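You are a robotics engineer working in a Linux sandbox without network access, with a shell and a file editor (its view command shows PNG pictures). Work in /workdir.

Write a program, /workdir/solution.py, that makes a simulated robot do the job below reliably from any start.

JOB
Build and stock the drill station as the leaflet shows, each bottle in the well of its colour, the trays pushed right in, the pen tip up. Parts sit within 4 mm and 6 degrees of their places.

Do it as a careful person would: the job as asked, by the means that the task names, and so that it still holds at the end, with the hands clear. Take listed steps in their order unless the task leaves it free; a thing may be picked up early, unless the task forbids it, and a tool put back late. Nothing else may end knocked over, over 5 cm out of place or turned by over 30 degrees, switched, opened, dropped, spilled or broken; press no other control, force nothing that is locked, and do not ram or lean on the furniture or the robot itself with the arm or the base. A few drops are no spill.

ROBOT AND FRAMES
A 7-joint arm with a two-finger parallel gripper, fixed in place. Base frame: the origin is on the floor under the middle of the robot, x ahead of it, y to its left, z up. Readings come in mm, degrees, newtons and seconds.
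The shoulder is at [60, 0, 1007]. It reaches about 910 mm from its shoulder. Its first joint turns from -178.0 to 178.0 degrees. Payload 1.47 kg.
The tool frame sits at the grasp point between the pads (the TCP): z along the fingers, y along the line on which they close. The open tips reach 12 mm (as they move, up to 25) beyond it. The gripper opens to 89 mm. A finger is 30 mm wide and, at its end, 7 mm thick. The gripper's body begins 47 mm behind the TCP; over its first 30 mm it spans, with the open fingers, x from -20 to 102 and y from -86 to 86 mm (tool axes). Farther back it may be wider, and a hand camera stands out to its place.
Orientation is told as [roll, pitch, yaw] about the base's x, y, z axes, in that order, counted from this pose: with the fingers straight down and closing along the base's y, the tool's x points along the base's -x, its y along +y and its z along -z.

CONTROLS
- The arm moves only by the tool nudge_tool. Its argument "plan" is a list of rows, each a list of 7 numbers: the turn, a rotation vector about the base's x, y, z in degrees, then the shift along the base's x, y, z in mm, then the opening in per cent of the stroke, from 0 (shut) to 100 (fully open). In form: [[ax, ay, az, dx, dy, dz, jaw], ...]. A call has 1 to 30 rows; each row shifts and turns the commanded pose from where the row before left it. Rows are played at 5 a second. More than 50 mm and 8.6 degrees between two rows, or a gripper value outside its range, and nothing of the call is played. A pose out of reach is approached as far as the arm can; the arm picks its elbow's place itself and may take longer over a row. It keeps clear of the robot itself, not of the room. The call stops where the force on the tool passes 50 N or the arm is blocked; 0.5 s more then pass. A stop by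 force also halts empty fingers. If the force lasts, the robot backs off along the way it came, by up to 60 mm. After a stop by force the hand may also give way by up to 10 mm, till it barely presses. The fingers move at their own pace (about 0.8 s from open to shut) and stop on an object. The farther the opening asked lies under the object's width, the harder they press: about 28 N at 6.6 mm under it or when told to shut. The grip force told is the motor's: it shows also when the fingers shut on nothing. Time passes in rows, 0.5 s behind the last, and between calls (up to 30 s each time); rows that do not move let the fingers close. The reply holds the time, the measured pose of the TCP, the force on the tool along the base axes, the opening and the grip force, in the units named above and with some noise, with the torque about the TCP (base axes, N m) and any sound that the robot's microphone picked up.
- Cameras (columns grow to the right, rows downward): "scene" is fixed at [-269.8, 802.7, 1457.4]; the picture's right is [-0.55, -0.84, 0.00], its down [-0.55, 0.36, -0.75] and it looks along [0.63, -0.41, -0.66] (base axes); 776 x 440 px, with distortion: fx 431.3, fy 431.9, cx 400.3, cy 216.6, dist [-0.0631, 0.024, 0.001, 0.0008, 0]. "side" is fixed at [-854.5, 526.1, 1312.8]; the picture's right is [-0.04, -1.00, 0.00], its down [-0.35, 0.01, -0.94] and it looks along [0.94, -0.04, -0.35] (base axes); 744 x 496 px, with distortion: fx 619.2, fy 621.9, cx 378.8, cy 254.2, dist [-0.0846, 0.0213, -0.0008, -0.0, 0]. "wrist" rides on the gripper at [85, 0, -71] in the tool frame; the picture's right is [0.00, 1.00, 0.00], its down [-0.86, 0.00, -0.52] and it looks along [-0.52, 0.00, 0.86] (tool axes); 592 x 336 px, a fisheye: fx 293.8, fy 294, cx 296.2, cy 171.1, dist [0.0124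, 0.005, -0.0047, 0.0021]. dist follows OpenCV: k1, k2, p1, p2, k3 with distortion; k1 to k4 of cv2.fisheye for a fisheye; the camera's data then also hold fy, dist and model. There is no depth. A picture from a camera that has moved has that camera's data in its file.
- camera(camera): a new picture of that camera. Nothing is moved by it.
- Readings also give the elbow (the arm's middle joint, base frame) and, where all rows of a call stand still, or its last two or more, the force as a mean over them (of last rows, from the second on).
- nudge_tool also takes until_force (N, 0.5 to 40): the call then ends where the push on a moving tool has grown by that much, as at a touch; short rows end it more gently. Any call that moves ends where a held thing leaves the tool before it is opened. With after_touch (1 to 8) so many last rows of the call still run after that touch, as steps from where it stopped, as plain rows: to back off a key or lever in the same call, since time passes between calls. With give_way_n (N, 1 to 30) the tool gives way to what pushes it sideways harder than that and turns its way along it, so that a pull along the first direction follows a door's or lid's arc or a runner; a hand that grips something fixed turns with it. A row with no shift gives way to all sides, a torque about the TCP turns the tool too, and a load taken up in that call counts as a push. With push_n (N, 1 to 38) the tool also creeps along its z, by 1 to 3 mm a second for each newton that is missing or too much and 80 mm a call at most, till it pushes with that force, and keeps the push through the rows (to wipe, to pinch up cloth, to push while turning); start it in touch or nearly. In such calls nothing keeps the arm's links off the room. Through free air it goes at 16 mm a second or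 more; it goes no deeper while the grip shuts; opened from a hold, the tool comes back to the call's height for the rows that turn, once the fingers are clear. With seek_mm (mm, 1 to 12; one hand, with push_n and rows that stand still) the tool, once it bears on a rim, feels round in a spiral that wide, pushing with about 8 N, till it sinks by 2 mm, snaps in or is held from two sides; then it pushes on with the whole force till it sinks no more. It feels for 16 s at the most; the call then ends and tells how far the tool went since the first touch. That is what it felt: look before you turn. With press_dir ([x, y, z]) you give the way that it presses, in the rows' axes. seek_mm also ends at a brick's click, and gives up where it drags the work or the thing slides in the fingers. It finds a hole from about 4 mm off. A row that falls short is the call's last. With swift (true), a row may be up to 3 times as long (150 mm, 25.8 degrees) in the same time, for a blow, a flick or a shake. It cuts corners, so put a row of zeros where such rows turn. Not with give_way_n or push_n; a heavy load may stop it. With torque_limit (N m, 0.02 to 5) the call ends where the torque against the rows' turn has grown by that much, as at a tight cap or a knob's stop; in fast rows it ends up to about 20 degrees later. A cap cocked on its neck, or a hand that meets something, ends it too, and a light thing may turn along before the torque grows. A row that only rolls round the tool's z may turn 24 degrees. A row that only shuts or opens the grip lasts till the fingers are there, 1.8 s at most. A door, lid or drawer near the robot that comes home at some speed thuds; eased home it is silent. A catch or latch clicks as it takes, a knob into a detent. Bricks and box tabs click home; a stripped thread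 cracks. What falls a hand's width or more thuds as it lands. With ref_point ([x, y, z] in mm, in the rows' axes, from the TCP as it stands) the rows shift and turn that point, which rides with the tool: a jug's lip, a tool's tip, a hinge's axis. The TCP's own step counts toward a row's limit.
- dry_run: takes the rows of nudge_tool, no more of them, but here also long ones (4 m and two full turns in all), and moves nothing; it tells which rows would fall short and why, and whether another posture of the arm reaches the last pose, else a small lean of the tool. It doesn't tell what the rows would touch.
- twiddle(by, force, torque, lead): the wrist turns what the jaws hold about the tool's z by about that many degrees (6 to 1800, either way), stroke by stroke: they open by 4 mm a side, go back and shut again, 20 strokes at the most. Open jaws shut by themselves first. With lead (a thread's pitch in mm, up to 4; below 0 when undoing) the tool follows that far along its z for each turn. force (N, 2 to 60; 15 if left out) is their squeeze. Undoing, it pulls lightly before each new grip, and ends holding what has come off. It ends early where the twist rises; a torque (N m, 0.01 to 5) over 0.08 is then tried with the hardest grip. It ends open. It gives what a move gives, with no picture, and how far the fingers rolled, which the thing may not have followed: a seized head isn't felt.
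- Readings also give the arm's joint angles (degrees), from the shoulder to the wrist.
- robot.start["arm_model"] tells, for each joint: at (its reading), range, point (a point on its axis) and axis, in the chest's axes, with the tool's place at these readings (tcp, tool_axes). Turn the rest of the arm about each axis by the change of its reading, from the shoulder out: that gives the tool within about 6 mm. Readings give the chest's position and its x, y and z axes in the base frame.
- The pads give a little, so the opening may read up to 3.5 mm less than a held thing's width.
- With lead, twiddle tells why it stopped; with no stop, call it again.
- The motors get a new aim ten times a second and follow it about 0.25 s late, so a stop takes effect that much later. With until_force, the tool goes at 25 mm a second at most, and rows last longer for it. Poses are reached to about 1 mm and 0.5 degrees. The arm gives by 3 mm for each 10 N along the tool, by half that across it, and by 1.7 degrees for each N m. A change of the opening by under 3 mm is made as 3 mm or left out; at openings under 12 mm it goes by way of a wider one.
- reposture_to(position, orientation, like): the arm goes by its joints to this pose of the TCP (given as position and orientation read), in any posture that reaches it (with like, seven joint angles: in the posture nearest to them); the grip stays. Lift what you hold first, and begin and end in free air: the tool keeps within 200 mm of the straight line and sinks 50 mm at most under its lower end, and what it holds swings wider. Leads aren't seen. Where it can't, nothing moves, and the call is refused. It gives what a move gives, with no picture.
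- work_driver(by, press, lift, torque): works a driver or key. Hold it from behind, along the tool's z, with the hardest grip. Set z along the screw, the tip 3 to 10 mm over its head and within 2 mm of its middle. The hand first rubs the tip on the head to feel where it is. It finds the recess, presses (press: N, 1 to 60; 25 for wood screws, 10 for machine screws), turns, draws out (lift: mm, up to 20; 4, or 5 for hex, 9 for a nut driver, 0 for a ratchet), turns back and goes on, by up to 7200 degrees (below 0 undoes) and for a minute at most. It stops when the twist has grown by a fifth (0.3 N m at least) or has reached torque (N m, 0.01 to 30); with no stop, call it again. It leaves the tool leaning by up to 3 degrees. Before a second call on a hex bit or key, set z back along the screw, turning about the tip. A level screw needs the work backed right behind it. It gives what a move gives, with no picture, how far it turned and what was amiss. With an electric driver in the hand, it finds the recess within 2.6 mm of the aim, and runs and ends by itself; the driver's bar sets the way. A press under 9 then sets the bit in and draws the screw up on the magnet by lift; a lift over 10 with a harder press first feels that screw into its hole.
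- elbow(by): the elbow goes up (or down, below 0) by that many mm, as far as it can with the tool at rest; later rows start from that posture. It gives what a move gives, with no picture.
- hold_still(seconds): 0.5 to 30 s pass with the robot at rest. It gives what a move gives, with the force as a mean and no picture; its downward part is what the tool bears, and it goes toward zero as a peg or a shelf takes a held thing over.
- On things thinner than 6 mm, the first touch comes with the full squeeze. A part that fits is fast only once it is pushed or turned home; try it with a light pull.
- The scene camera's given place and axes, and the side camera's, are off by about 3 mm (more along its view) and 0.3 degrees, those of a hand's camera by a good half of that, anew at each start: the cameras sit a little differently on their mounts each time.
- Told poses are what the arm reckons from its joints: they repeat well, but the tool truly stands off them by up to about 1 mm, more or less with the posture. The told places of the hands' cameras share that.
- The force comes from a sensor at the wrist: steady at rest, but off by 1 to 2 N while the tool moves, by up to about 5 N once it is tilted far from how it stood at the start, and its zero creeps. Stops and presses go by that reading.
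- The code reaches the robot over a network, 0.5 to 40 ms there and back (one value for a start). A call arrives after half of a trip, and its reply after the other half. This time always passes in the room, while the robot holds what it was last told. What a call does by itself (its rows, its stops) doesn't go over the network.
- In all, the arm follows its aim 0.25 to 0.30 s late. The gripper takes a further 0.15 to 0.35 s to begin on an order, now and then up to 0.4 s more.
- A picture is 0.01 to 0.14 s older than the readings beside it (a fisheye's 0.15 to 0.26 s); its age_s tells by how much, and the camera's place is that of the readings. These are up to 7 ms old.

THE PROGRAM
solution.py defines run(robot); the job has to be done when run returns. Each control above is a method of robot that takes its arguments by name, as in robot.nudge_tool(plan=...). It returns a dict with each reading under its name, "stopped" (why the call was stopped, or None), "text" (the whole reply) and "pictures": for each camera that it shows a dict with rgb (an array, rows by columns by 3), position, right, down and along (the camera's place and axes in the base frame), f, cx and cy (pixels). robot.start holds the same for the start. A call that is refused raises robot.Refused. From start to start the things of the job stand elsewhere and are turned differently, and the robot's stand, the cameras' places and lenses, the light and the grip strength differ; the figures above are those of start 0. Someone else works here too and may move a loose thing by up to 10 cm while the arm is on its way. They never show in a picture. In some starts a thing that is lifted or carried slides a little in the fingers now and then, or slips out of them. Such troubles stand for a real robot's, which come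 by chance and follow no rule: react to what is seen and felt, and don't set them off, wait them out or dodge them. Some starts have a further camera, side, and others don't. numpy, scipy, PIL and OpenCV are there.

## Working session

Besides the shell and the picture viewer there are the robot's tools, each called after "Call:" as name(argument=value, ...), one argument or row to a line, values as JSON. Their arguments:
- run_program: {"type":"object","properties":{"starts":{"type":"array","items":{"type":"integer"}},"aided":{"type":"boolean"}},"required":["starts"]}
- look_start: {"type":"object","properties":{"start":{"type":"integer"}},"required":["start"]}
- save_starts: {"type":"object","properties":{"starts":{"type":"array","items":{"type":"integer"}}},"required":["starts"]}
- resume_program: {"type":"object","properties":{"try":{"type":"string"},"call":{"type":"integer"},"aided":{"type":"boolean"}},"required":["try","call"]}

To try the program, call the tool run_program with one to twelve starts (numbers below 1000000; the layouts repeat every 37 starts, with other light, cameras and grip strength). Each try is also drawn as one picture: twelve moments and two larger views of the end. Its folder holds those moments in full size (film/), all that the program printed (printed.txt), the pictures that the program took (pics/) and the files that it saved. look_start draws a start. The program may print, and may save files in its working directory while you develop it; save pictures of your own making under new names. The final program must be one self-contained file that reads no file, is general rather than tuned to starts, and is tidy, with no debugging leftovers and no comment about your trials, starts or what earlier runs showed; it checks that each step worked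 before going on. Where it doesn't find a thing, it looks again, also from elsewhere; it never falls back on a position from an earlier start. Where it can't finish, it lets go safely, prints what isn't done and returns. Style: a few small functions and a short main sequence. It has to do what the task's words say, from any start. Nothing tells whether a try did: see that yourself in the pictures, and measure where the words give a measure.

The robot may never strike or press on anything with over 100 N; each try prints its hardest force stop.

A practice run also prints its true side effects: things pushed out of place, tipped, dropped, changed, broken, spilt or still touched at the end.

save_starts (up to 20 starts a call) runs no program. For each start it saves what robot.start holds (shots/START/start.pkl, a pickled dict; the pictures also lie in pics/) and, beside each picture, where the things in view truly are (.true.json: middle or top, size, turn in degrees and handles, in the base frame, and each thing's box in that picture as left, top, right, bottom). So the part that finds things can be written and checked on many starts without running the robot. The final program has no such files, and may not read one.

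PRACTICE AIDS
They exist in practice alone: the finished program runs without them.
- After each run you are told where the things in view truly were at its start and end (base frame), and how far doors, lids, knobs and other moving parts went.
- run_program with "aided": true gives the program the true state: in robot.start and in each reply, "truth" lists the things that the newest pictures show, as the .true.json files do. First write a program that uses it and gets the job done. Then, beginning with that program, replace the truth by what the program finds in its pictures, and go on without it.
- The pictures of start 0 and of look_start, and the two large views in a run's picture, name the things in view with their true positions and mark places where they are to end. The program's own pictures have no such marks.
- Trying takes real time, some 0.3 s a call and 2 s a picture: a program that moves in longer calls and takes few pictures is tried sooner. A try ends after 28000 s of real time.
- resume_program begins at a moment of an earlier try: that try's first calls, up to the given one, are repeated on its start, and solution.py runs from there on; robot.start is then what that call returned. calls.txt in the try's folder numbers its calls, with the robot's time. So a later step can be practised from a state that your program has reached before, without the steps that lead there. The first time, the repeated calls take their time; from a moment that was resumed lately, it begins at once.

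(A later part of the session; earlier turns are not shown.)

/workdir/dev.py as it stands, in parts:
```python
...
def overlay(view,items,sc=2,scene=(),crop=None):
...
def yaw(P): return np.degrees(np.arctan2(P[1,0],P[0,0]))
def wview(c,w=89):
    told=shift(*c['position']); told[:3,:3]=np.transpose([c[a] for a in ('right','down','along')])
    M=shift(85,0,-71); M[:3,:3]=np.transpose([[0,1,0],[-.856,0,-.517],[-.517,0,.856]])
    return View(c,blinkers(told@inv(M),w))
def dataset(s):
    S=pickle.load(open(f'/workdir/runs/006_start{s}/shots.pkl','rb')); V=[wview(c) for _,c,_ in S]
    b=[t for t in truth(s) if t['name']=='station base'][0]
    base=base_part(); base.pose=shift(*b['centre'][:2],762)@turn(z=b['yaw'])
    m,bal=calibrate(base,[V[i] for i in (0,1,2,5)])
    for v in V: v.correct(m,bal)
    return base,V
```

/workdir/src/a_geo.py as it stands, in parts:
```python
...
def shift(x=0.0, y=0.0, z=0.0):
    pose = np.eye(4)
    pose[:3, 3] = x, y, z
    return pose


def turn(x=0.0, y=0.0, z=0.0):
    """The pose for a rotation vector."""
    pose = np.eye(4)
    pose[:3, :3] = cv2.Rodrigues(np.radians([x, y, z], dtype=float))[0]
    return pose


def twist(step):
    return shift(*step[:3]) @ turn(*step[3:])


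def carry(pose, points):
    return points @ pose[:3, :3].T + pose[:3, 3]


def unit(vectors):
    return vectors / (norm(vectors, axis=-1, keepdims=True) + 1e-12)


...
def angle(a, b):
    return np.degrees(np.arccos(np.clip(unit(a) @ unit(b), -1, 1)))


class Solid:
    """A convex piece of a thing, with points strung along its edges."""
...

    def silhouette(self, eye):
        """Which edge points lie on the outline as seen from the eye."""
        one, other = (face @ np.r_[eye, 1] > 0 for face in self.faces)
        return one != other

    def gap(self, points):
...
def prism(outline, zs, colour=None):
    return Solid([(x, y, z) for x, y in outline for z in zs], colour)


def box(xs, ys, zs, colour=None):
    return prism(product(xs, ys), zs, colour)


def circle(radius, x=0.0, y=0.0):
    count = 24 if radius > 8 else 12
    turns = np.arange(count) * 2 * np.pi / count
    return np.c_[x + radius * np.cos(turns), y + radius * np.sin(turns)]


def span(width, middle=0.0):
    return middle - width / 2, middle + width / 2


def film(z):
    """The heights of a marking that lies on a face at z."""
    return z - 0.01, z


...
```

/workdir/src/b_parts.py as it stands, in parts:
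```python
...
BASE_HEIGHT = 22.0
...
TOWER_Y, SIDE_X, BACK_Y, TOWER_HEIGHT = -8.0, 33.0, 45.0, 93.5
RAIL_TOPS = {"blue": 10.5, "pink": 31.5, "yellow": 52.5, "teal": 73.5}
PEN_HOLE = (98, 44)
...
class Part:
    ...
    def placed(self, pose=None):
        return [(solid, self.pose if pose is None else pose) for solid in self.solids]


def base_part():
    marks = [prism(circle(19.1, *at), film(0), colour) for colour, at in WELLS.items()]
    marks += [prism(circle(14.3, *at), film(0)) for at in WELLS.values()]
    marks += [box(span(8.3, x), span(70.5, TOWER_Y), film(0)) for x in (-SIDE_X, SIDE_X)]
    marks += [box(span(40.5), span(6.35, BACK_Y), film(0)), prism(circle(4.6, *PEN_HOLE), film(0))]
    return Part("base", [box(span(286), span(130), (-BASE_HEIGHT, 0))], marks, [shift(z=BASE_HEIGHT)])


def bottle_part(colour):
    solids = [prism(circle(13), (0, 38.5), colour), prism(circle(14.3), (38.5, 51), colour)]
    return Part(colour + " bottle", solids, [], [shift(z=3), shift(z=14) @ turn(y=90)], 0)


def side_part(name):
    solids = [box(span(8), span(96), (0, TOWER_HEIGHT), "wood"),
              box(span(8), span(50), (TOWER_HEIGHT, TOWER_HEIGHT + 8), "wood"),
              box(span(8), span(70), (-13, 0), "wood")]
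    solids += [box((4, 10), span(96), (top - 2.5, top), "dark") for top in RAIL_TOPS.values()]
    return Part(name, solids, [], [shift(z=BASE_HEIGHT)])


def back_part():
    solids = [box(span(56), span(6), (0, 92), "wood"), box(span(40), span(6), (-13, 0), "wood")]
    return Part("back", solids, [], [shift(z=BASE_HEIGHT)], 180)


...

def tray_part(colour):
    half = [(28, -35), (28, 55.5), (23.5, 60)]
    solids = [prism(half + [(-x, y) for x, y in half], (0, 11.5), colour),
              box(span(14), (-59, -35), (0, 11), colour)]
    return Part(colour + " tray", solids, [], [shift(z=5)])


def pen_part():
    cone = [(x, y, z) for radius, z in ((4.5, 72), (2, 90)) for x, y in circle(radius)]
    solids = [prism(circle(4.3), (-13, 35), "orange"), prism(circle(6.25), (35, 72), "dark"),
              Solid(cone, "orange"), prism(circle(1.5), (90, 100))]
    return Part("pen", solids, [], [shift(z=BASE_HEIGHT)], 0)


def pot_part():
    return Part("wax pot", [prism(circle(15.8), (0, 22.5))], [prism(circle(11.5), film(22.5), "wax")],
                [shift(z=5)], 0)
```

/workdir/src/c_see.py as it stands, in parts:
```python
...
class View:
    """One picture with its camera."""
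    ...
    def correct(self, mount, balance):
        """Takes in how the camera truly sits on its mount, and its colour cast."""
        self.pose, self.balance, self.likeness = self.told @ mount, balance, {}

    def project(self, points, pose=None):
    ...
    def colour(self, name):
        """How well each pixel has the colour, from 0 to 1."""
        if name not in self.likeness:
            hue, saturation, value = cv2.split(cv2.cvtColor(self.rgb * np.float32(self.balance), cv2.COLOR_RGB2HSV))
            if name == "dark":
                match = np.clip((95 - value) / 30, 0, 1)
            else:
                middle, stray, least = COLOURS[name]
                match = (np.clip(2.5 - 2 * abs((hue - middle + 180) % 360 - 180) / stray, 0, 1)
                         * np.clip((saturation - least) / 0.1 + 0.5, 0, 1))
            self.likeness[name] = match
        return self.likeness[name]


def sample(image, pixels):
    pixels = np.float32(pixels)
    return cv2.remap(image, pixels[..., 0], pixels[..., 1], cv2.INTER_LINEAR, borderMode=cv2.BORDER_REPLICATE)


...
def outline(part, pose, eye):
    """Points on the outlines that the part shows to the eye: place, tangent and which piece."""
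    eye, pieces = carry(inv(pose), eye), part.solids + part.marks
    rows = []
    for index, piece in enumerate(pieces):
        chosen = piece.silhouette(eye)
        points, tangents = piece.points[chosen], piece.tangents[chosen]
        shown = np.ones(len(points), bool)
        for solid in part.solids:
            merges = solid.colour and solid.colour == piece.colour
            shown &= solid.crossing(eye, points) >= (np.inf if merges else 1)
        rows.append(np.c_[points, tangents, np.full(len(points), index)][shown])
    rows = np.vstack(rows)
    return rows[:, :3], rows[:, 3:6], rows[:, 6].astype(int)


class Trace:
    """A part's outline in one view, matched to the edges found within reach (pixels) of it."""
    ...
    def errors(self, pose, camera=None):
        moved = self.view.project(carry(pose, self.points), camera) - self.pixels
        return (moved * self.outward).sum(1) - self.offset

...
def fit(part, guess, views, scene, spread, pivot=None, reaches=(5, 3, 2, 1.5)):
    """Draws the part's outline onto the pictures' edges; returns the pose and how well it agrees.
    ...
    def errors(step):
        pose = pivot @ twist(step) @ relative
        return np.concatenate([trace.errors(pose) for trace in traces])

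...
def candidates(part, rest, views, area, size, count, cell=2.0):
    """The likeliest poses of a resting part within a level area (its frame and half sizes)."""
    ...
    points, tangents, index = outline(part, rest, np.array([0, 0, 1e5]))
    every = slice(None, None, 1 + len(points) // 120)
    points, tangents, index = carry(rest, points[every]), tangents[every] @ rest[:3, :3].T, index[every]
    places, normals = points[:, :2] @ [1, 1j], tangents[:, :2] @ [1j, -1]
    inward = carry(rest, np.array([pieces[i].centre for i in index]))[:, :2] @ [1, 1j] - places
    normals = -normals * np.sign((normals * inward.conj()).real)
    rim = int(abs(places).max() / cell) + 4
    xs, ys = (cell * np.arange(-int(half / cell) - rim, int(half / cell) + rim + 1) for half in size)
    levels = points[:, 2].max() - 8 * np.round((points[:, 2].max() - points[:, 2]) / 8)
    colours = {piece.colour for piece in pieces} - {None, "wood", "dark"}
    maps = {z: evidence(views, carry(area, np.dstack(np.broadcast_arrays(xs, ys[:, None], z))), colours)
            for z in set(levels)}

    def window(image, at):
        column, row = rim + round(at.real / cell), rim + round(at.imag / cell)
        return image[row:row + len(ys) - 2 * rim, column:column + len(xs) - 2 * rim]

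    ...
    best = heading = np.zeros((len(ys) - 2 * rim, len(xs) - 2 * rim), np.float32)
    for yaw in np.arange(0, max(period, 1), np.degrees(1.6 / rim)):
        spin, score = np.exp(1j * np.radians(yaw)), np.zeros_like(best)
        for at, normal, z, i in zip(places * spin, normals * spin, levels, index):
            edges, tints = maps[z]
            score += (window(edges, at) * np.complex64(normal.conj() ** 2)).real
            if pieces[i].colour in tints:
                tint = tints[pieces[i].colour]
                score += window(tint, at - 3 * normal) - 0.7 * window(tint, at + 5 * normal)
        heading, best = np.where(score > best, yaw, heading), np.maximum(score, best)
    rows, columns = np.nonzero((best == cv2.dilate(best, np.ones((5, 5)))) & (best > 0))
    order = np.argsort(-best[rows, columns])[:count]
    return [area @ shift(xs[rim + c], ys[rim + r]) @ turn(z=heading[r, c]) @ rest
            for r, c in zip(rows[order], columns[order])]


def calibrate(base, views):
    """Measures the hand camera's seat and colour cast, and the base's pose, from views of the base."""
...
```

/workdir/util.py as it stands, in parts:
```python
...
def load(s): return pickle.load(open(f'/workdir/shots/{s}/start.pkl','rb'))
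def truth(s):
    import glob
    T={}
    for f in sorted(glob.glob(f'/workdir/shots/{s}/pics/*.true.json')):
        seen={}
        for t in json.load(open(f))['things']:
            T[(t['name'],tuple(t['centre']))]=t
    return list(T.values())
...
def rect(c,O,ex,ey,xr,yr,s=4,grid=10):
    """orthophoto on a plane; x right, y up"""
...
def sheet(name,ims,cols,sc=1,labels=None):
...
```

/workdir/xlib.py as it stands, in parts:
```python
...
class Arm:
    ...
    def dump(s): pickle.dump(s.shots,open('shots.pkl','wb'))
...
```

View /workdir/v/t2_1.png

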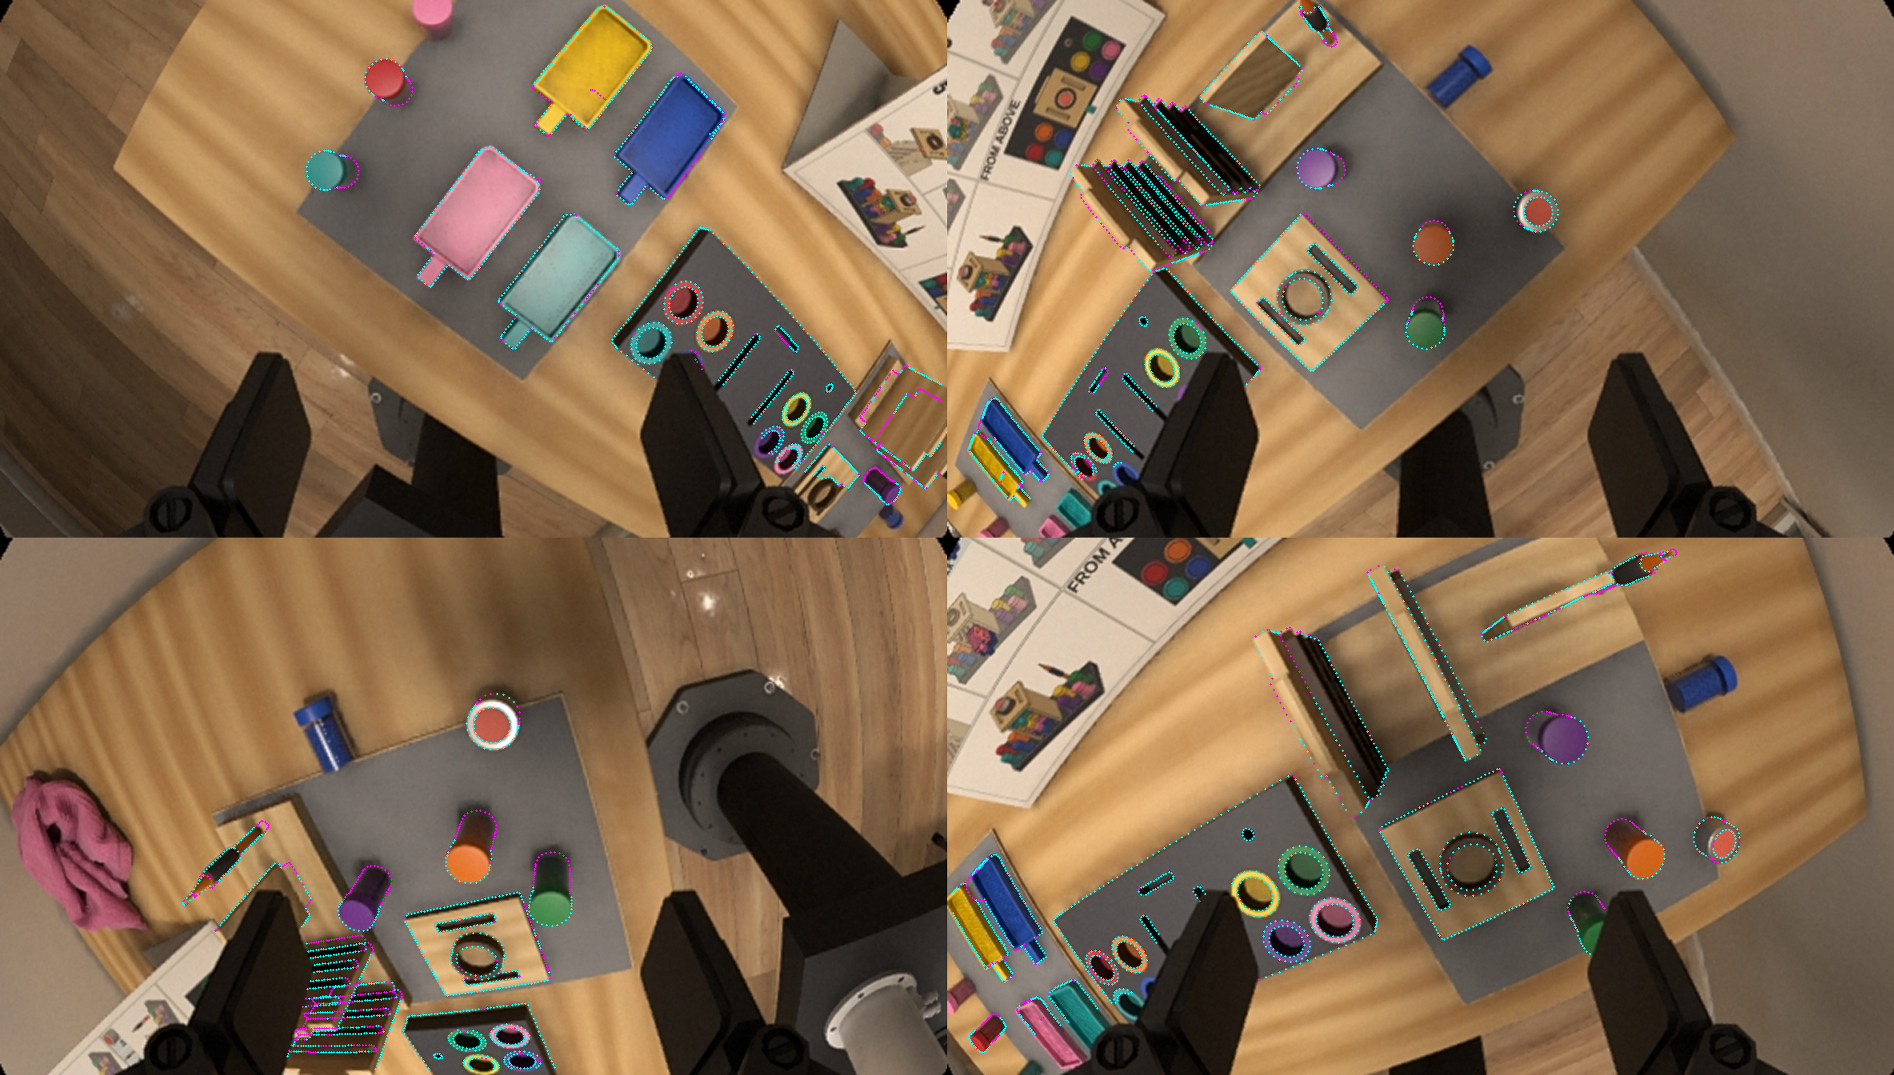

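```bash
cd /workdir && cat > t3.py <<'E'
from dev import *
S=pickle.load(open('runs/004_start0/shots.pkl','rb'))+pickle.load(open('runs/005_start0/shots.pkl','rb'))
print([(i,s[0]) for i,s in enumerate(S)])
sheet('t3',[s[1]['rgb'] for s in S[10:] if s[1]['model']=='fisheye'][:24],6,.55,[i for i,s in enumerate(S) if i>=10 and s[1]['model']=='fisheye'])
E
python t3.py
```

```text
[(0, 'base'), (1, 'base'), (2, 'base'), (3, 'base'), (4, 'base'), (5, 'base'), (6, 'base'), (7, 'jaw100 88.9'), (8, 'grip'), (9, 'jaw70 61.9'), (10, 'jaw50 44.8'), (11, 'jaw30 27.0'), (12, 'grip'), (13, 'jaw10 8.0'), (14, 'jaw0 0.0'), (15, 'grip'), (16, 'grip'), (17, 'tray'), (18, 'tray'), (19, 'tray'), (20, 'bot'), (21, 'roof'), (22, 'roof'), (23, 'roof'), (24, 'side'), (25, 'side'), (26, 'side'), (27, 'side'), (28, 'side'), (29, 'pen'), (30, 'pen'), (31, 'bot'), (32, 'side'), (33, 'side'), (34, 'pen'), (35, 'tray'), (36, 'tray'), (37, 'bot'), (38, 'wax'), (39, 'base'), (40, 'base'), (41, 'base'), (42, 'pre'), (43, 'pre'), (44, 'grip'), (45, 'lift'), (46, 'lift'), (47, 'held')]
```

```bash
cd /workdir && cat > t3.py <<'E'
from dev import *
S=pickle.load(open('runs/004_start0/shots.pkl','rb'))+pickle.load(open('runs/005_start0/shots.pkl','rb'))
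V={i:wview(s[1]) for i,s in enumerate(S) if s[1]['model']=='fisheye'}
base=base_part(); base.pose=shift(447,462,762)@turn(z=-40)
m,bal=calibrate(base,[V[i] for i in (0,1,2,3,4,5,6,39,40,41)])
for v in V.values(): v.correct(m,bal)
if __name__=='__main__':
    p=tray_part('pink'); P,sc=fit(p,shift(125,593,746)@turn(z=-51),[V[i] for i in (17,18,19,35,36)],[],[8,8,.01,.01,.01,8]); print(P[:3,3],sc)
    sheet('t3',[overlay(V[i],[(p,P)],4,crop=30) for i in (17,19,35,36)],2)
E
python t3.py
```

```text
[125.31026745 592.78585879 745.99763012] 0.6998662081275595
```

View /workdir/v/t3.png

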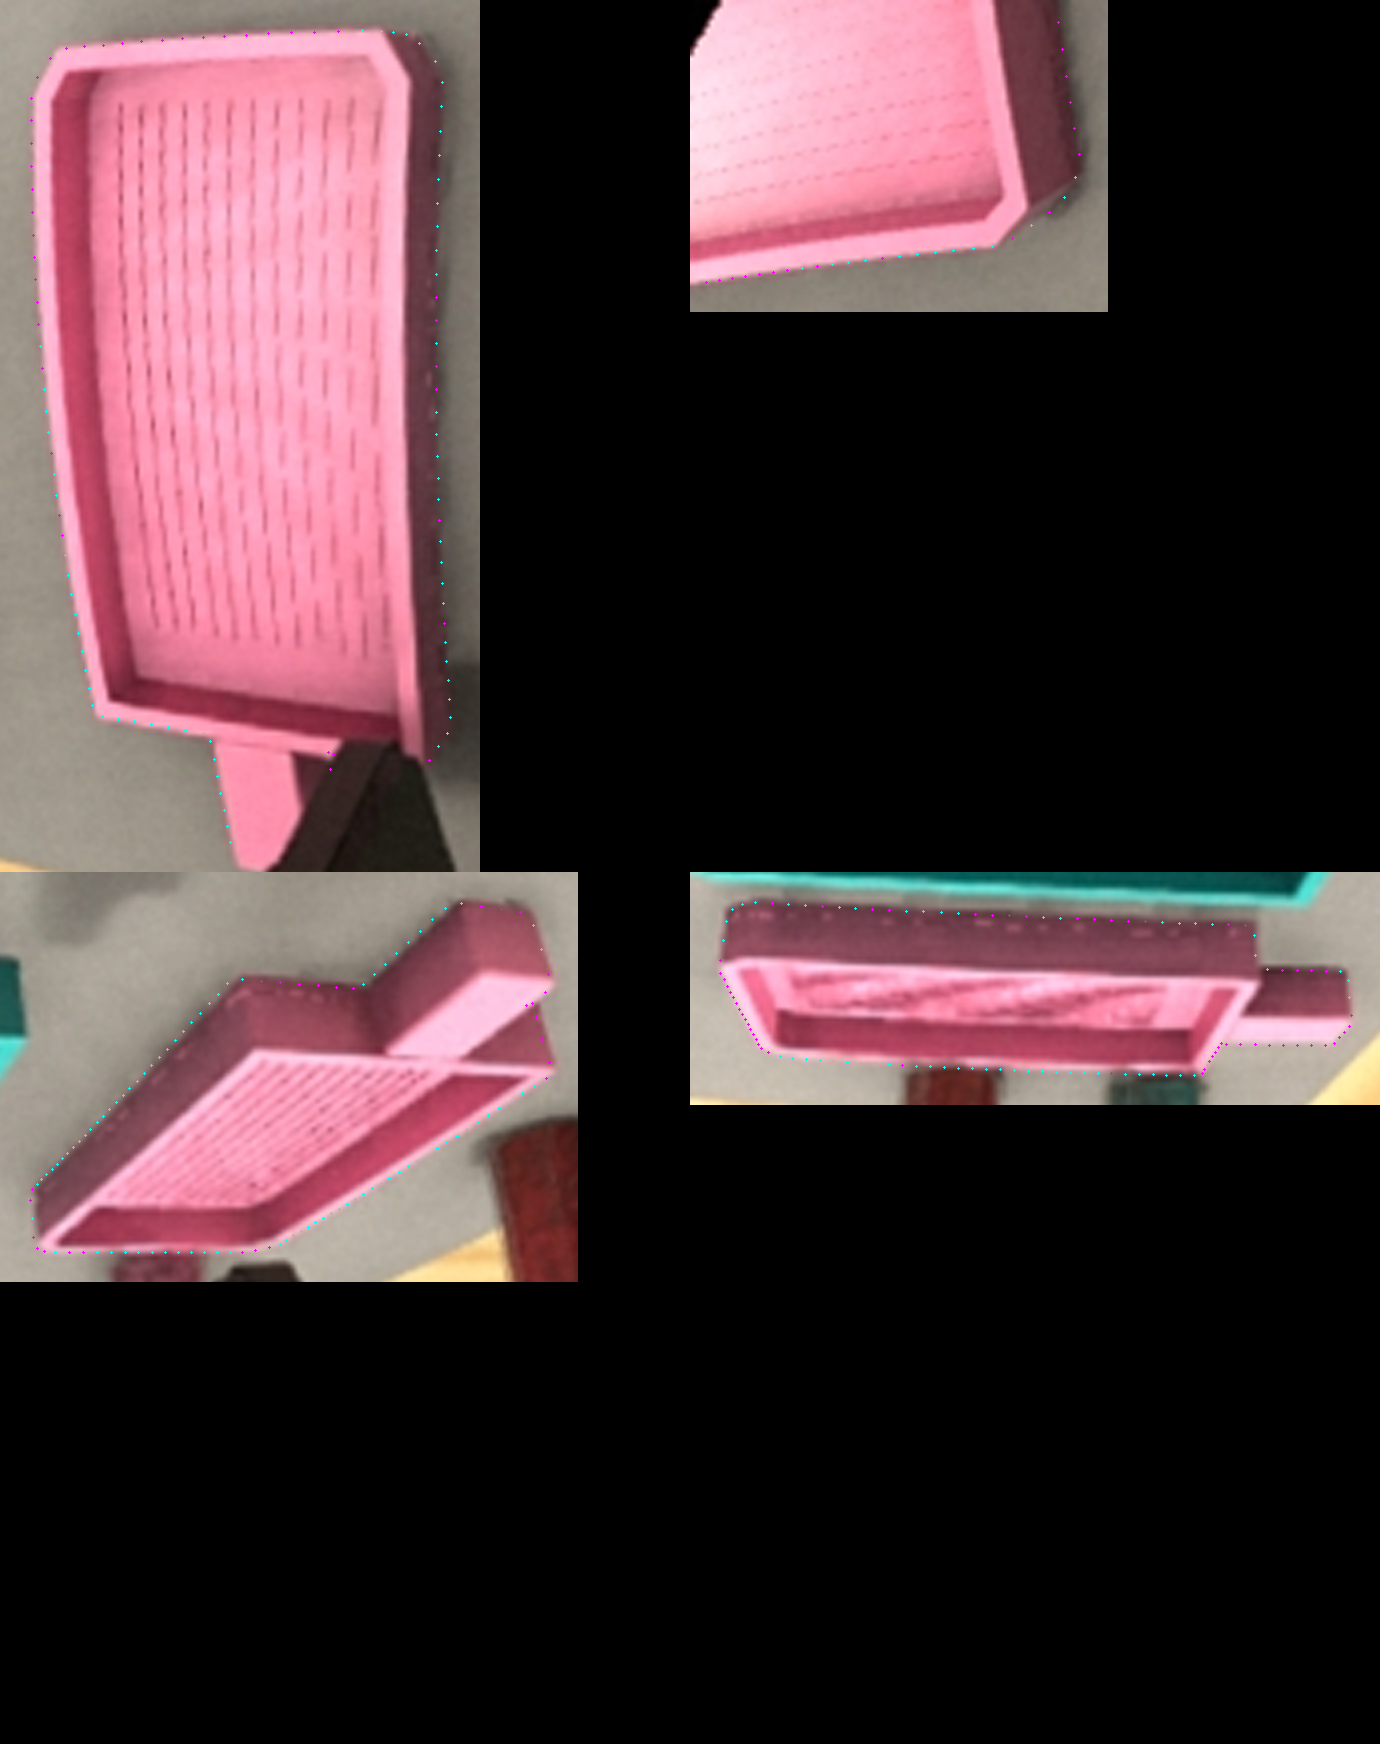

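```bash
cd /workdir && python - <<'E'
import re
s=open('src/a_geo.py').read()
s=s.replace('''    def silhouette(self, eye):
        """Which edge points lie on the outline as seen from the eye."""
        one, other = (face @ np.r_[eye, 1] > 0 for face in self.faces)
        return one != other
''','''    def showing(self, eye, up):
        """Which edge points the eye sees plainly: the rim of the lit top, and the outline."""
        facing = np.array([face @ np.r_[eye, 1] > 0 for face in self.faces])
        rising = np.array([face[:, :3] @ up for face in self.faces])
        rim = (facing & (rising > 0.8) & (rising[::-1] < 0.6)).any(0)
        rays = self.points - eye
        wall = np.ptp(self.corners @ up) * abs(unit(np.cross(rays, self.tangents)) @ up) / norm(rays, axis=1)
        return rim | (facing[0] != facing[1]) & ((rising.min(0) > -0.8) | (wall > 0.02))
''')
open('src/a_geo.py','w').write(s)
s=open('src/c_see.py').read()
s=s.replace("chosen = piece.silhouette(eye)","chosen = piece.showing(eye, pose[2, :3])")
s=s.replace('''            merges = solid.colour and solid.colour == piece.colour
''','''            merges = solid is not piece and solid.colour and solid.colour == piece.colour
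''')
open('src/c_see.py','w').write(s)
E
cat > t4.py <<'E'
from t3 import *
from scipy.optimize import minimize
def pfit(name,make,x0,groups,free=(0,1,2,5)):
    """groups: list of (pose,views,scene)"""
    x=np.array(list(x0.values()),float); poses=[g[0] for g in groups]
    sp=[8 if i in free else .005 for i in range(6)]
    for it in range(4):
        p=make(*x); poses=[fit(p,P,g[1],g[2],sp,reaches=(3,2,1.5))[0] for P,g in zip(poses,groups)]
        # linearise: each sample moves with the planes of its two faces
        rows=[];res=[];W=[]
        for gi,(P,g) in enumerate(zip(poses,groups)):
            for v in g[1]:
                t=Trace(v,p,P,g[2],2)
                if not len(t.points): continue
                e0=t.errors(P); J=[]
                for k in range(len(x)):
                    x2=x.copy(); x2[k]+=.05; p2=make(*x2); A=p.solids+p.marks; B=p2.solids+p2.marks; D=np.zeros_like(t.points)
                    for i in set(t.index):
                        dc=B[i].corners-A[i].corners
                        if not abs(dc).max()>1e-9: continue
                        c=A[i].corners
                        for j in np.nonzero(t.index==i)[0]:
                            d=c-t.points[j]; n=norm(d,axis=1); u=d/n[:,None]; M=u@u.T+1e-7*(n[:,None]+n); a,b=np.unravel_index(M.argmin(),M.shape)
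                            D[j]=(dc[a]*n[b]+dc[b]*n[a])/(n[a]+n[b])
                    J.append((((v.project(carry(P,t.points+D))-t.pixels)*t.outward).sum(1)-t.offset-e0)/.05)
                JP=np.zeros((6*len(groups),len(e0)))
                for k in free: JP[6*gi+k]=(t.errors(shift(*P[:3,3])@twist(np.eye(6)[k]*.05)@shift(*-P[:3,3])@P)-e0)/.05
                rows.append(np.vstack([J,JP]).T); res.append(e0); W.append(t.weight)
        J=np.vstack(rows); e=np.concatenate(res); w=np.concatenate(W); d=np.zeros(J.shape[1])
        for _ in range(6):
            tr=w/(1+((e+J@d)/.5)**2); d=-np.linalg.solve(J.T@(tr[:,None]*J)+.05*np.eye(len(d)),J.T@(tr*e))
        x+=d[:len(x)]
    print(name,dict(zip(x0,x.round(2).tolist())),'z',np.round([P[2,3] for P in poses],1),'med',np.median(abs(e[w>0])).round(2))
    return make(*x),poses
def tray(w,y1,h,ch,hw,y2,hh,wall):
    half=[(w/2,-35),(w/2,y1-ch),(w/2-ch,y1)]; inner=[(w/2-wall,-35+wall),(w/2-wall,y1-ch-wall*.41),(w/2-ch-wall*.41,y1-wall)]
    m=lambda h_:h_+[(-x,y) for x,y in h_]
    return Part('t',[prism(m(half),(0,h),'pink'),box(span(hw),(y2,-35),(0,hh),'pink')],[prism(m(inner),film(h))])
def side(t,l,h,tl,th,rd,rl,r0,pitch,rt):
    so=[box(span(t),span(l),(0,h),'wood'),box(span(t),span(tl),(h,h+th),'wood')]
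    return Part('s',so+[box((t/2,t/2+rd),span(rl),(r0+k*pitch-rt,r0+k*pitch),'dark') for k in range(4)])
def pen(r1,z1,r2,z2,r3,z3,r4,r5,z4):
    cone=[(x,y,z) for r,z in((r3,z2),(r4,z3)) for x,y in circle(r)]
    return Part('p',[prism(circle(r1),(0,z1),'orange'),prism(circle(r2),(z1,z2),'dark'),Solid(cone,'orange'),prism(circle(r5),(z3,z4))])
bottle=lambda r,rc,z1,z2: Part('b',[prism(circle(r),(0,z1)),prism(circle(rc),(z1,z2),'red')])
back=lambda w,t,h: Part('k',[box(span(w),span(t),(0,h),'wood')])
roof=lambda w,l,t,ro,ri,h,sx,sw,sl: Part('r',[box(span(w),span(l),(0,t),'wood'),prism(circle(ro),(t,h))],[box(span(sw,x),span(sl),film(t)) for x in(-sx,sx)]+[prism(circle(ri),film(h))])
pot=lambda r,h,rw,hw: Part('w',[prism(circle(r),(0,h))],[prism(circle(rw),film(hw),'wax')])
G=lambda *i:[V[k] for k in i]
if __name__=='__main__':
    flat=(0,1,5)
    pfit('tray',tray,dict(w=56,y1=60,h=11.5,ch=4.5,hw=14,y2=-59,hh=11,wall=3),[(shift(x,y,746)@turn(z=-51),G(17,18,19,35,36,20,37),[]) for x,y in((125,593),(180,524),(301,622))],flat)
    s0=shift(642,334,762)@turn(z=-45)@shift(-3); s1=shift(684,291,762)@turn(z=-45)@shift(-3); SP=side_part('s'); sv=G(24,25,26,27,28,32,33,42,43)
    ps,PS=pfit('side',side,dict(t=8,l=96,h=93.5,tl=50,th=8,rd=6,rl=96,r0=10.5,pitch=21,rt=2.5),[(s0,sv,SP.placed(s1)),(s1,sv,SP.placed(s0))],flat)
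    sc=SP.placed(s0)+SP.placed(s1)
    bk=shift(732,244,762)@turn(z=-45)
    pfit('back',back,dict(w=56,t=6,h=92),[(bk,G(24,25,26,27,28,29,30,32,33,34),sc)],flat)
    pp,PP=pfit('pen',pen,dict(r1=4.3,z1=35,r2=6.25,z2=72,r3=4.5,z3=90,r4=2,r5=1.5,z4=100),[(bk@shift(60),G(28,29,30,34,31),sc+back_part().placed(bk))],(0,1))
    pfit('roof',roof,dict(w=94,l=100,t=8,ro=22,ri=17.4,h=20,sx=33,sw=9.4,sl=51.6),[(shift(503,152,746)@turn(z=-132),G(21,22,23,38),[])],flat)
    pb,PB=pfit('bottle',bottle,dict(r=13,rc=14.3,z1=38.5,z2=51),[(shift(x,y,746),G(20,37,35,36,17),[]) for x,y in((92,666),(49,635))],(0,1))
    sheet('t4',[overlay(V[34],[(pp,PP[0])],4,crop=30),overlay(V[32],[(ps,PS[1])],3,crop=20),overlay(V[33],[(ps,PS[0])],3,crop=20),overlay(V[37],[(pb,PB[0])],4,crop=40)],4)
E
python t4.py
```

```text
tray {'w': 55.86, 'y1': 60.81, 'h': 11.26, 'ch': 4.68, 'hw': 13.45, 'y2': -58.69, 'hh': 10.6, 'wall': 2.95} z [746. 746. 746.] med 0.34
side {'t': 8.06, 'l': 95.54, 'h': 93.13, 'tl': 49.09, 'th': 8.41, 'rd': 5.93, 'rl': 95.15, 'r0': 8.94, 'pitch': 21.31, 'rt': 2.5} z [762. 762.] med 0.39
back {'w': 55.6, 't': 6.04, 'h': 91.08} z [762.] med 0.33
pen {'r1': 4.13, 'z1': 37.11, 'r2': 6.63, 'z2': 71.81, 'r3': 5.24, 'z3': 88.64, 'r4': 1.73, 'r5': 1.1, 'z4': 101.81} z [762.] med 0.36
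roof {'w': 93.71, 'l': 99.73, 't': 7.63, 'ro': 22.02, 'ri': 17.49, 'h': 19.81, 'sx': 32.93, 'sw': 9.39, 'sl': 51.44} z [746.] med 0.2
bottle {'r': 11.88, 'rc': 14.36, 'z1': 38.94, 'z2': 49.63} z [746. 746.] med 0.35
```

View /workdir/v/t4.png

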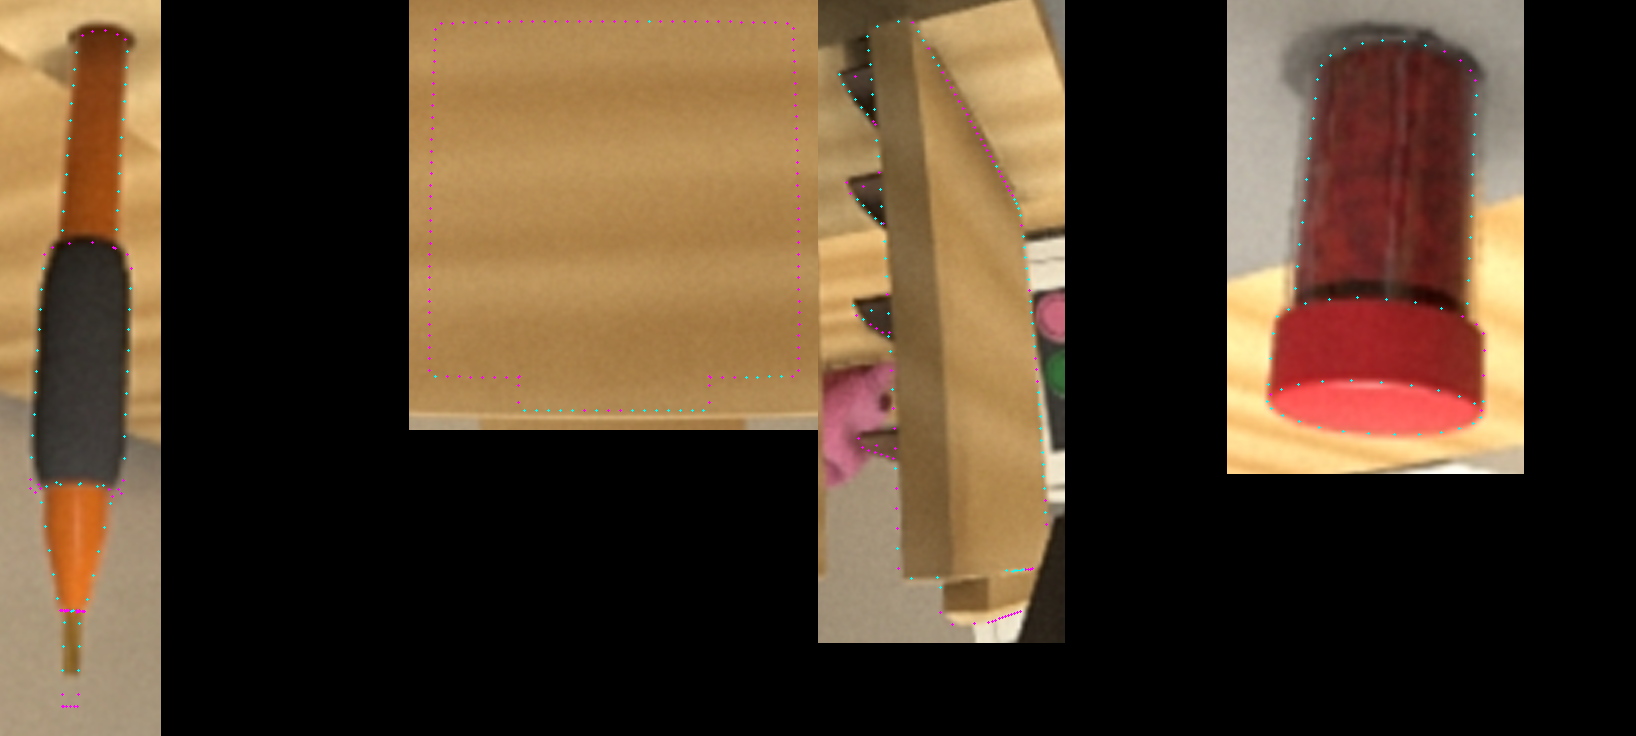

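```bash
cd /workdir && python - <<'E'
s=open('src/b_parts.py').read()
s=s.replace('{"blue": 10.5, "pink": 31.5, "yellow": 52.5, "teal": 73.5}','{"blue": 10.0, "pink": 31.0, "yellow": 52.0, "teal": 73.0}')
s=s.replace("prism(circle(13), (0, 38.5), colour), prism(circle(14.3), (38.5, 51), colour)]","prism(circle(12), (1.5, 39), colour), prism(circle(14.3), (39, 50.7), colour)]")
a=s.index("def tray_part"); b=s.index("def pot_part")
s=s[:a]+'''def tray_part(colour):
    outer, inner = ([(side * x, y) for x, y in half for side in (-1, 1)] for half in (
        [(28, -96), (28, -4.7), (23.3, 0)], [(25, -93), (25, -6), (22, -3)]))
    solids = [prism(outer, (0, 11.7), colour), box(span(13.8), (-120, -96), (0, 11), colour)]
    return Part(colour + " tray", solids, [prism(inner, film(11.7))], [shift(z=5)])


def pen_part():
    solids = [turned([(4.2, -13), (4.2, 37)], "orange"), turned([(5, 37), (6.5, 41), (6.5, 68), (5, 72)], "dark"),
              turned([(5, 72), (2, 89)], "orange"), turned([(1.1, 89), (1.1, 98)])]
    return Part("pen", solids, [], [shift(z=BASE_HEIGHT)], 0)


'''+s[b:]
s+='''def leaflet_part():
    sheet = Solid(carry(turn(x=-29), box(span(420), (0, 2), (0, 297)).corners), "white")
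    return Part("leaflet", [sheet], [], [shift(z=3)])


'''
open('src/b_parts.py','w').write(s)
s=open('src/a_geo.py').read()
s=s.replace('''def span(''','''def turned(profile, colour=None):
    """A round solid from pairs of radius and height."""
    return Solid([(x, y, z) for radius, z in profile for x, y in circle(radius)], colour)


def span(''')
open('src/a_geo.py','w').write(s)
s=open('src/c_see.py').read()
s=s.replace('''            else:
                middle, stray''','''            elif name == "white":
                match = np.clip((value - 110) / 40, 0, 1) * np.clip((0.25 - saturation) / 0.1, 0, 1)
            else:
                middle, stray''')
s=s.replace("levels = points[:, 2].max() - 8 * np.round((points[:, 2].max() - points[:, 2]) / 8)","levels = points[:, 2].max() - 4 * cell * np.round((points[:, 2].max() - points[:, 2]) / (4 * cell))")
s=s.replace("window(tint, at - 3 * normal) - 0.7 * window(tint, at + 5 * normal)","window(tint, at - 1.5 * cell * normal) - 0.7 * window(tint, at + 2.5 * cell * normal)")
open('src/c_see.py','w').write(s)
E
cat > t5.py <<'E'
from dev import *
base=base_part(); L=leaflet_part(); ims=[]; out={}
for s in range(37):
    st=load(s); t0=time.time()
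    b=[t for t in truth(s) if t['name']=='station base'][0]; B=shift(*b['centre'][:2],762)@turn(z=b['yaw'])
    views=[View(st['pictures'][k]) for k in ('scene','side')]
    for v in views:
        g=sample(v.rgb,v.project(carry(B,np.c_[circle(18,0,-8),np.zeros(24)]))[None])[0].mean(0); v.correct(np.eye(4),g.mean()/g)
    R=[]
    for vs in (views,views[:1]):
        C=candidates(L,L.rests[0],vs,B@shift(0,250,-22),(450,250),5,cell=6.)
        F=[fit(L,c,vs,[],[30,30,5,3,.01,10],reaches=(10,6,4,3,2)) for c in C]
        k=int(np.argmax([f[1] for f in F])); P=F[k][0]; Q=inv(B)@P; R.append(P)
        print(s,k,np.round(sorted([f[1] for f in F])[::-1][:2],2),Q[:3,3].round(),round(yaw(Q)),round(angle(Q[:3,2],np.array([0,0,1])),1),end=' | ')
    print(); out[s]=R[0]
    if s<12: ims.append(overlay(views[0],[(L,R[1])],1))
sheet('t5',ims,4,.6); pickle.dump(out,open('leaflets.pkl','wb'))
E
python t5.py
```

```text
0 0 [0.97 0.33] [ 71. 163. -12.] -5 0.2 | 0 0 [0.91 0.38] [ 68. 162. -10.] -5 0.4 | 
1 0 [0.68 0.55] [117. 215. -20.] 10 1.0 | 1 0 [0.77 0.62] [113. 215. -18.] 11 1.5 | 
2 4 [0.23 0.23] [148. 121. -26.] -80 1.7 | 2 4 [0.39 0.39] [147. 140. -21.] -80 2.0 | 
3 0 [0.81 0.26] [ 30. 181. -16.] 2 0.4 | 3 0 [0.87 0.38] [ 24. 176.  -8.] 2 0.2 | 
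4 0 [0.66 0.27] [ -2. 247. -11.] -3 0.7 | 4 0 [0.89 0.43] [-12. 273. -23.] -1 2.0 | 
5 0 [0.76 0.37] [ 64. 166. -17.] 1 0.1 | 5 0 [0.88 0.43] [ 56. 151.  -3.] 0 0.0 | 
6 0 [0.76 0.28] [-27. 219. -12.] -17 1.0 | 6 0 [0.98 0.5 ] [-29. 218. -11.] -17 1.3 | 
7 0 [0.62 0.4 ] [-95. 131. -14.] 0 1.0 | 7 0 [0.75 0.41] [-95. 131. -13.] 0 1.1 | 
8 0 [0.66 0.32] [ 84. 178. -12.] 0 0.6 | 8 0 [0.75 0.44] [ 93. 177. -16.] -1 0.9 | 
9 0 [0.75 0.31] [-11. 245. -24.] -12 1.1 | 9 0 [0.88 0.48] [-35. 226.  -3.] -10 0.9 | 
10 0 [0.78 0.3 ] [ 52. 167. -10.] 6 0.0 | 10 0 [0.94 0.55] [ 56. 175. -18.] 6 0.5 | 
11 0 [0.74 0.28] [-55. 211. -18.] -3 0.9 | 11 0 [0.86 0.44] [-66. 198.  -3.] -2 0.3 | 
12 0 [0.69 0.3 ] [ 21. 218. -22.] -19 0.5 | 12 0 [0.96 0.54] [ 10. 206.  -6.] -18 0.4 | 
13 1 [0.85 0.26] [ 24. 202. -18.] 10 0.6 | 13 1 [0.95 0.48] [  6. 183.  -5.] 11 0.0 | 
14 0 [0.71 0.32] [ 74. 197. -18.] 10 0.2 | 14 0 [0.93 0.51] [ 71. 195. -16.] 10 0.4 | 
15 0 [0.93 0.31] [ 57. 174.  -8.] 0 0.2 | 15 0 [0.96 0.54] [ 59. 176. -10.] 0 0.2 | 
16 0 [0.73 0.27] [ 88. 168. -15.] -4 0.4 | 16 0 [0.85 0.35] [ 75. 160.  -2.] -4 0.7 | 
17 0 [0.71 0.22] [ 59. 152. -14.] 1 0.2 | 17 0 [0.83 0.33] [ 54. 170. -20.] 2 2.8 | 
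18 0 [0.6  0.24] [-70. 242. -16.] -23 0.1 | 18 0 [0.87 0.36] [-74. 256. -22.] -22 1.2 | 
19 1 [0.65 0.64] [-24. 207. -11.] 2 0.8 | 19 1 [0.78 0.43] [-42. 199.  -5.] 3 0.2 | 
20 1 [0.63 0.23] [ 67. 192. -10.] 3 0.2 | 20 2 [0.87 0.44] [ 57. 191. -11.] 3 0.8 | 
21 0 [0.71 0.23] [-82. 188. -15.] -13 0.1 | 21 0 [0.81 0.33] [-93. 206. -27.] -13 1.7 | 
22 0 [0.65 0.65] [  4. 227. -21.] 18 0.6 | 22 1 [0.74 0.74] [  3. 227. -20.] 18 0.8 | 
23 0 [0.59 0.58] [ 20. 208. -14.] 19 0.1 | 23 2 [0.88 0.42] [ 18. 203. -12.] 19 0.0 | 
24 0 [0.85 0.38] [-66. 178. -14.] 2 0.7 | 24 0 [0.94 0.51] [-59. 174.  -6.] 2 1.7 | 
25 0 [0.63 0.41] [-25. 189. -13.] -18 0.4 | 25 0 [0.95 0.49] [-33. 187.  -7.] -17 0.3 | 
26 0 [0.77 0.3 ] [-21. 224. -14.] -3 0.5 | 26 0 [0.94 0.48] [-29. 214.  -4.] -4 0.3 | 
27 0 [0.68 0.37] [-38. 221. -16.] 19 1.3 | 27 4 [0.89 0.41] [-46. 207. -18.] 19 0.6 | 
28 0 [0.82 0.26] [-50. 240. -15.] -10 0.2 | 28 0 [0.91 0.44] [-56. 233.  -7.] -9 0.9 | 
29 0 [0.61 0.37] [-48. 228. -15.] -7 0.4 | 29 0 [0.83 0.51] [-54. 224.  -8.] -7 0.2 | 
30 0 [0.82 0.24] [-40. 207. -18.] -6 0.1 | 30 0 [0.81 0.45] [-43. 204. -15.] -5 0.9 | 
31 0 [0.82 0.53] [ 58. 178. -16.] 7 0.6 | 31 0 [0.9  0.48] [ 53. 171.  -9.] 8 0.5 | 
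32 0 [0.75 0.21] [-60. 173. -19.] -17 0.4 | 32 0 [0.84 0.34] [-66. 189. -32.] -15 1.3 | 
33 0 [0.85 0.16] [109. 167. -15.] 0 0.1 | 33 2 [0.43 0.43] [-84.  58. -25.] 56 1.7 | 
34 3 [0.31 0.23] [-96.  89. -19.] 78 3.6 | 34 0 [0.35 0.34] [-68. 156. -21.] 78 1.0 | 
35 0 [0.49 0.31] [ 77. 166. -21.] 0 1.5 | 35 4 [0.9  0.48] [ 83. 148.  -7.] -2 0.3 | 
36 0 [0.8  0.38] [ 55. 150. -16.] -3 0.1 | 36 0 [0.95 0.52] [ 57. 143. -12.] -4 1.0 | 
```

```bash
cd /workdir && cat > t6.py <<'E'
from dev import *
from util import rect
ims=[]
for s in (1,12):
    base,V=dataset(s); b=[t for t in truth(s) if t['name']=='tower back'][0]; P=shift(*b['centre'][:2],762)@turn(z=b['yaw'])
    for i in (8,9):
        ims.append(rect(V[i].lens,P[:3,3],P[:3,0],P[:3,1],(-190,120),(-70,70),2.5,10))
sheet('t6',ims,2)
E
python t6.py
```

```text
(no output)
```

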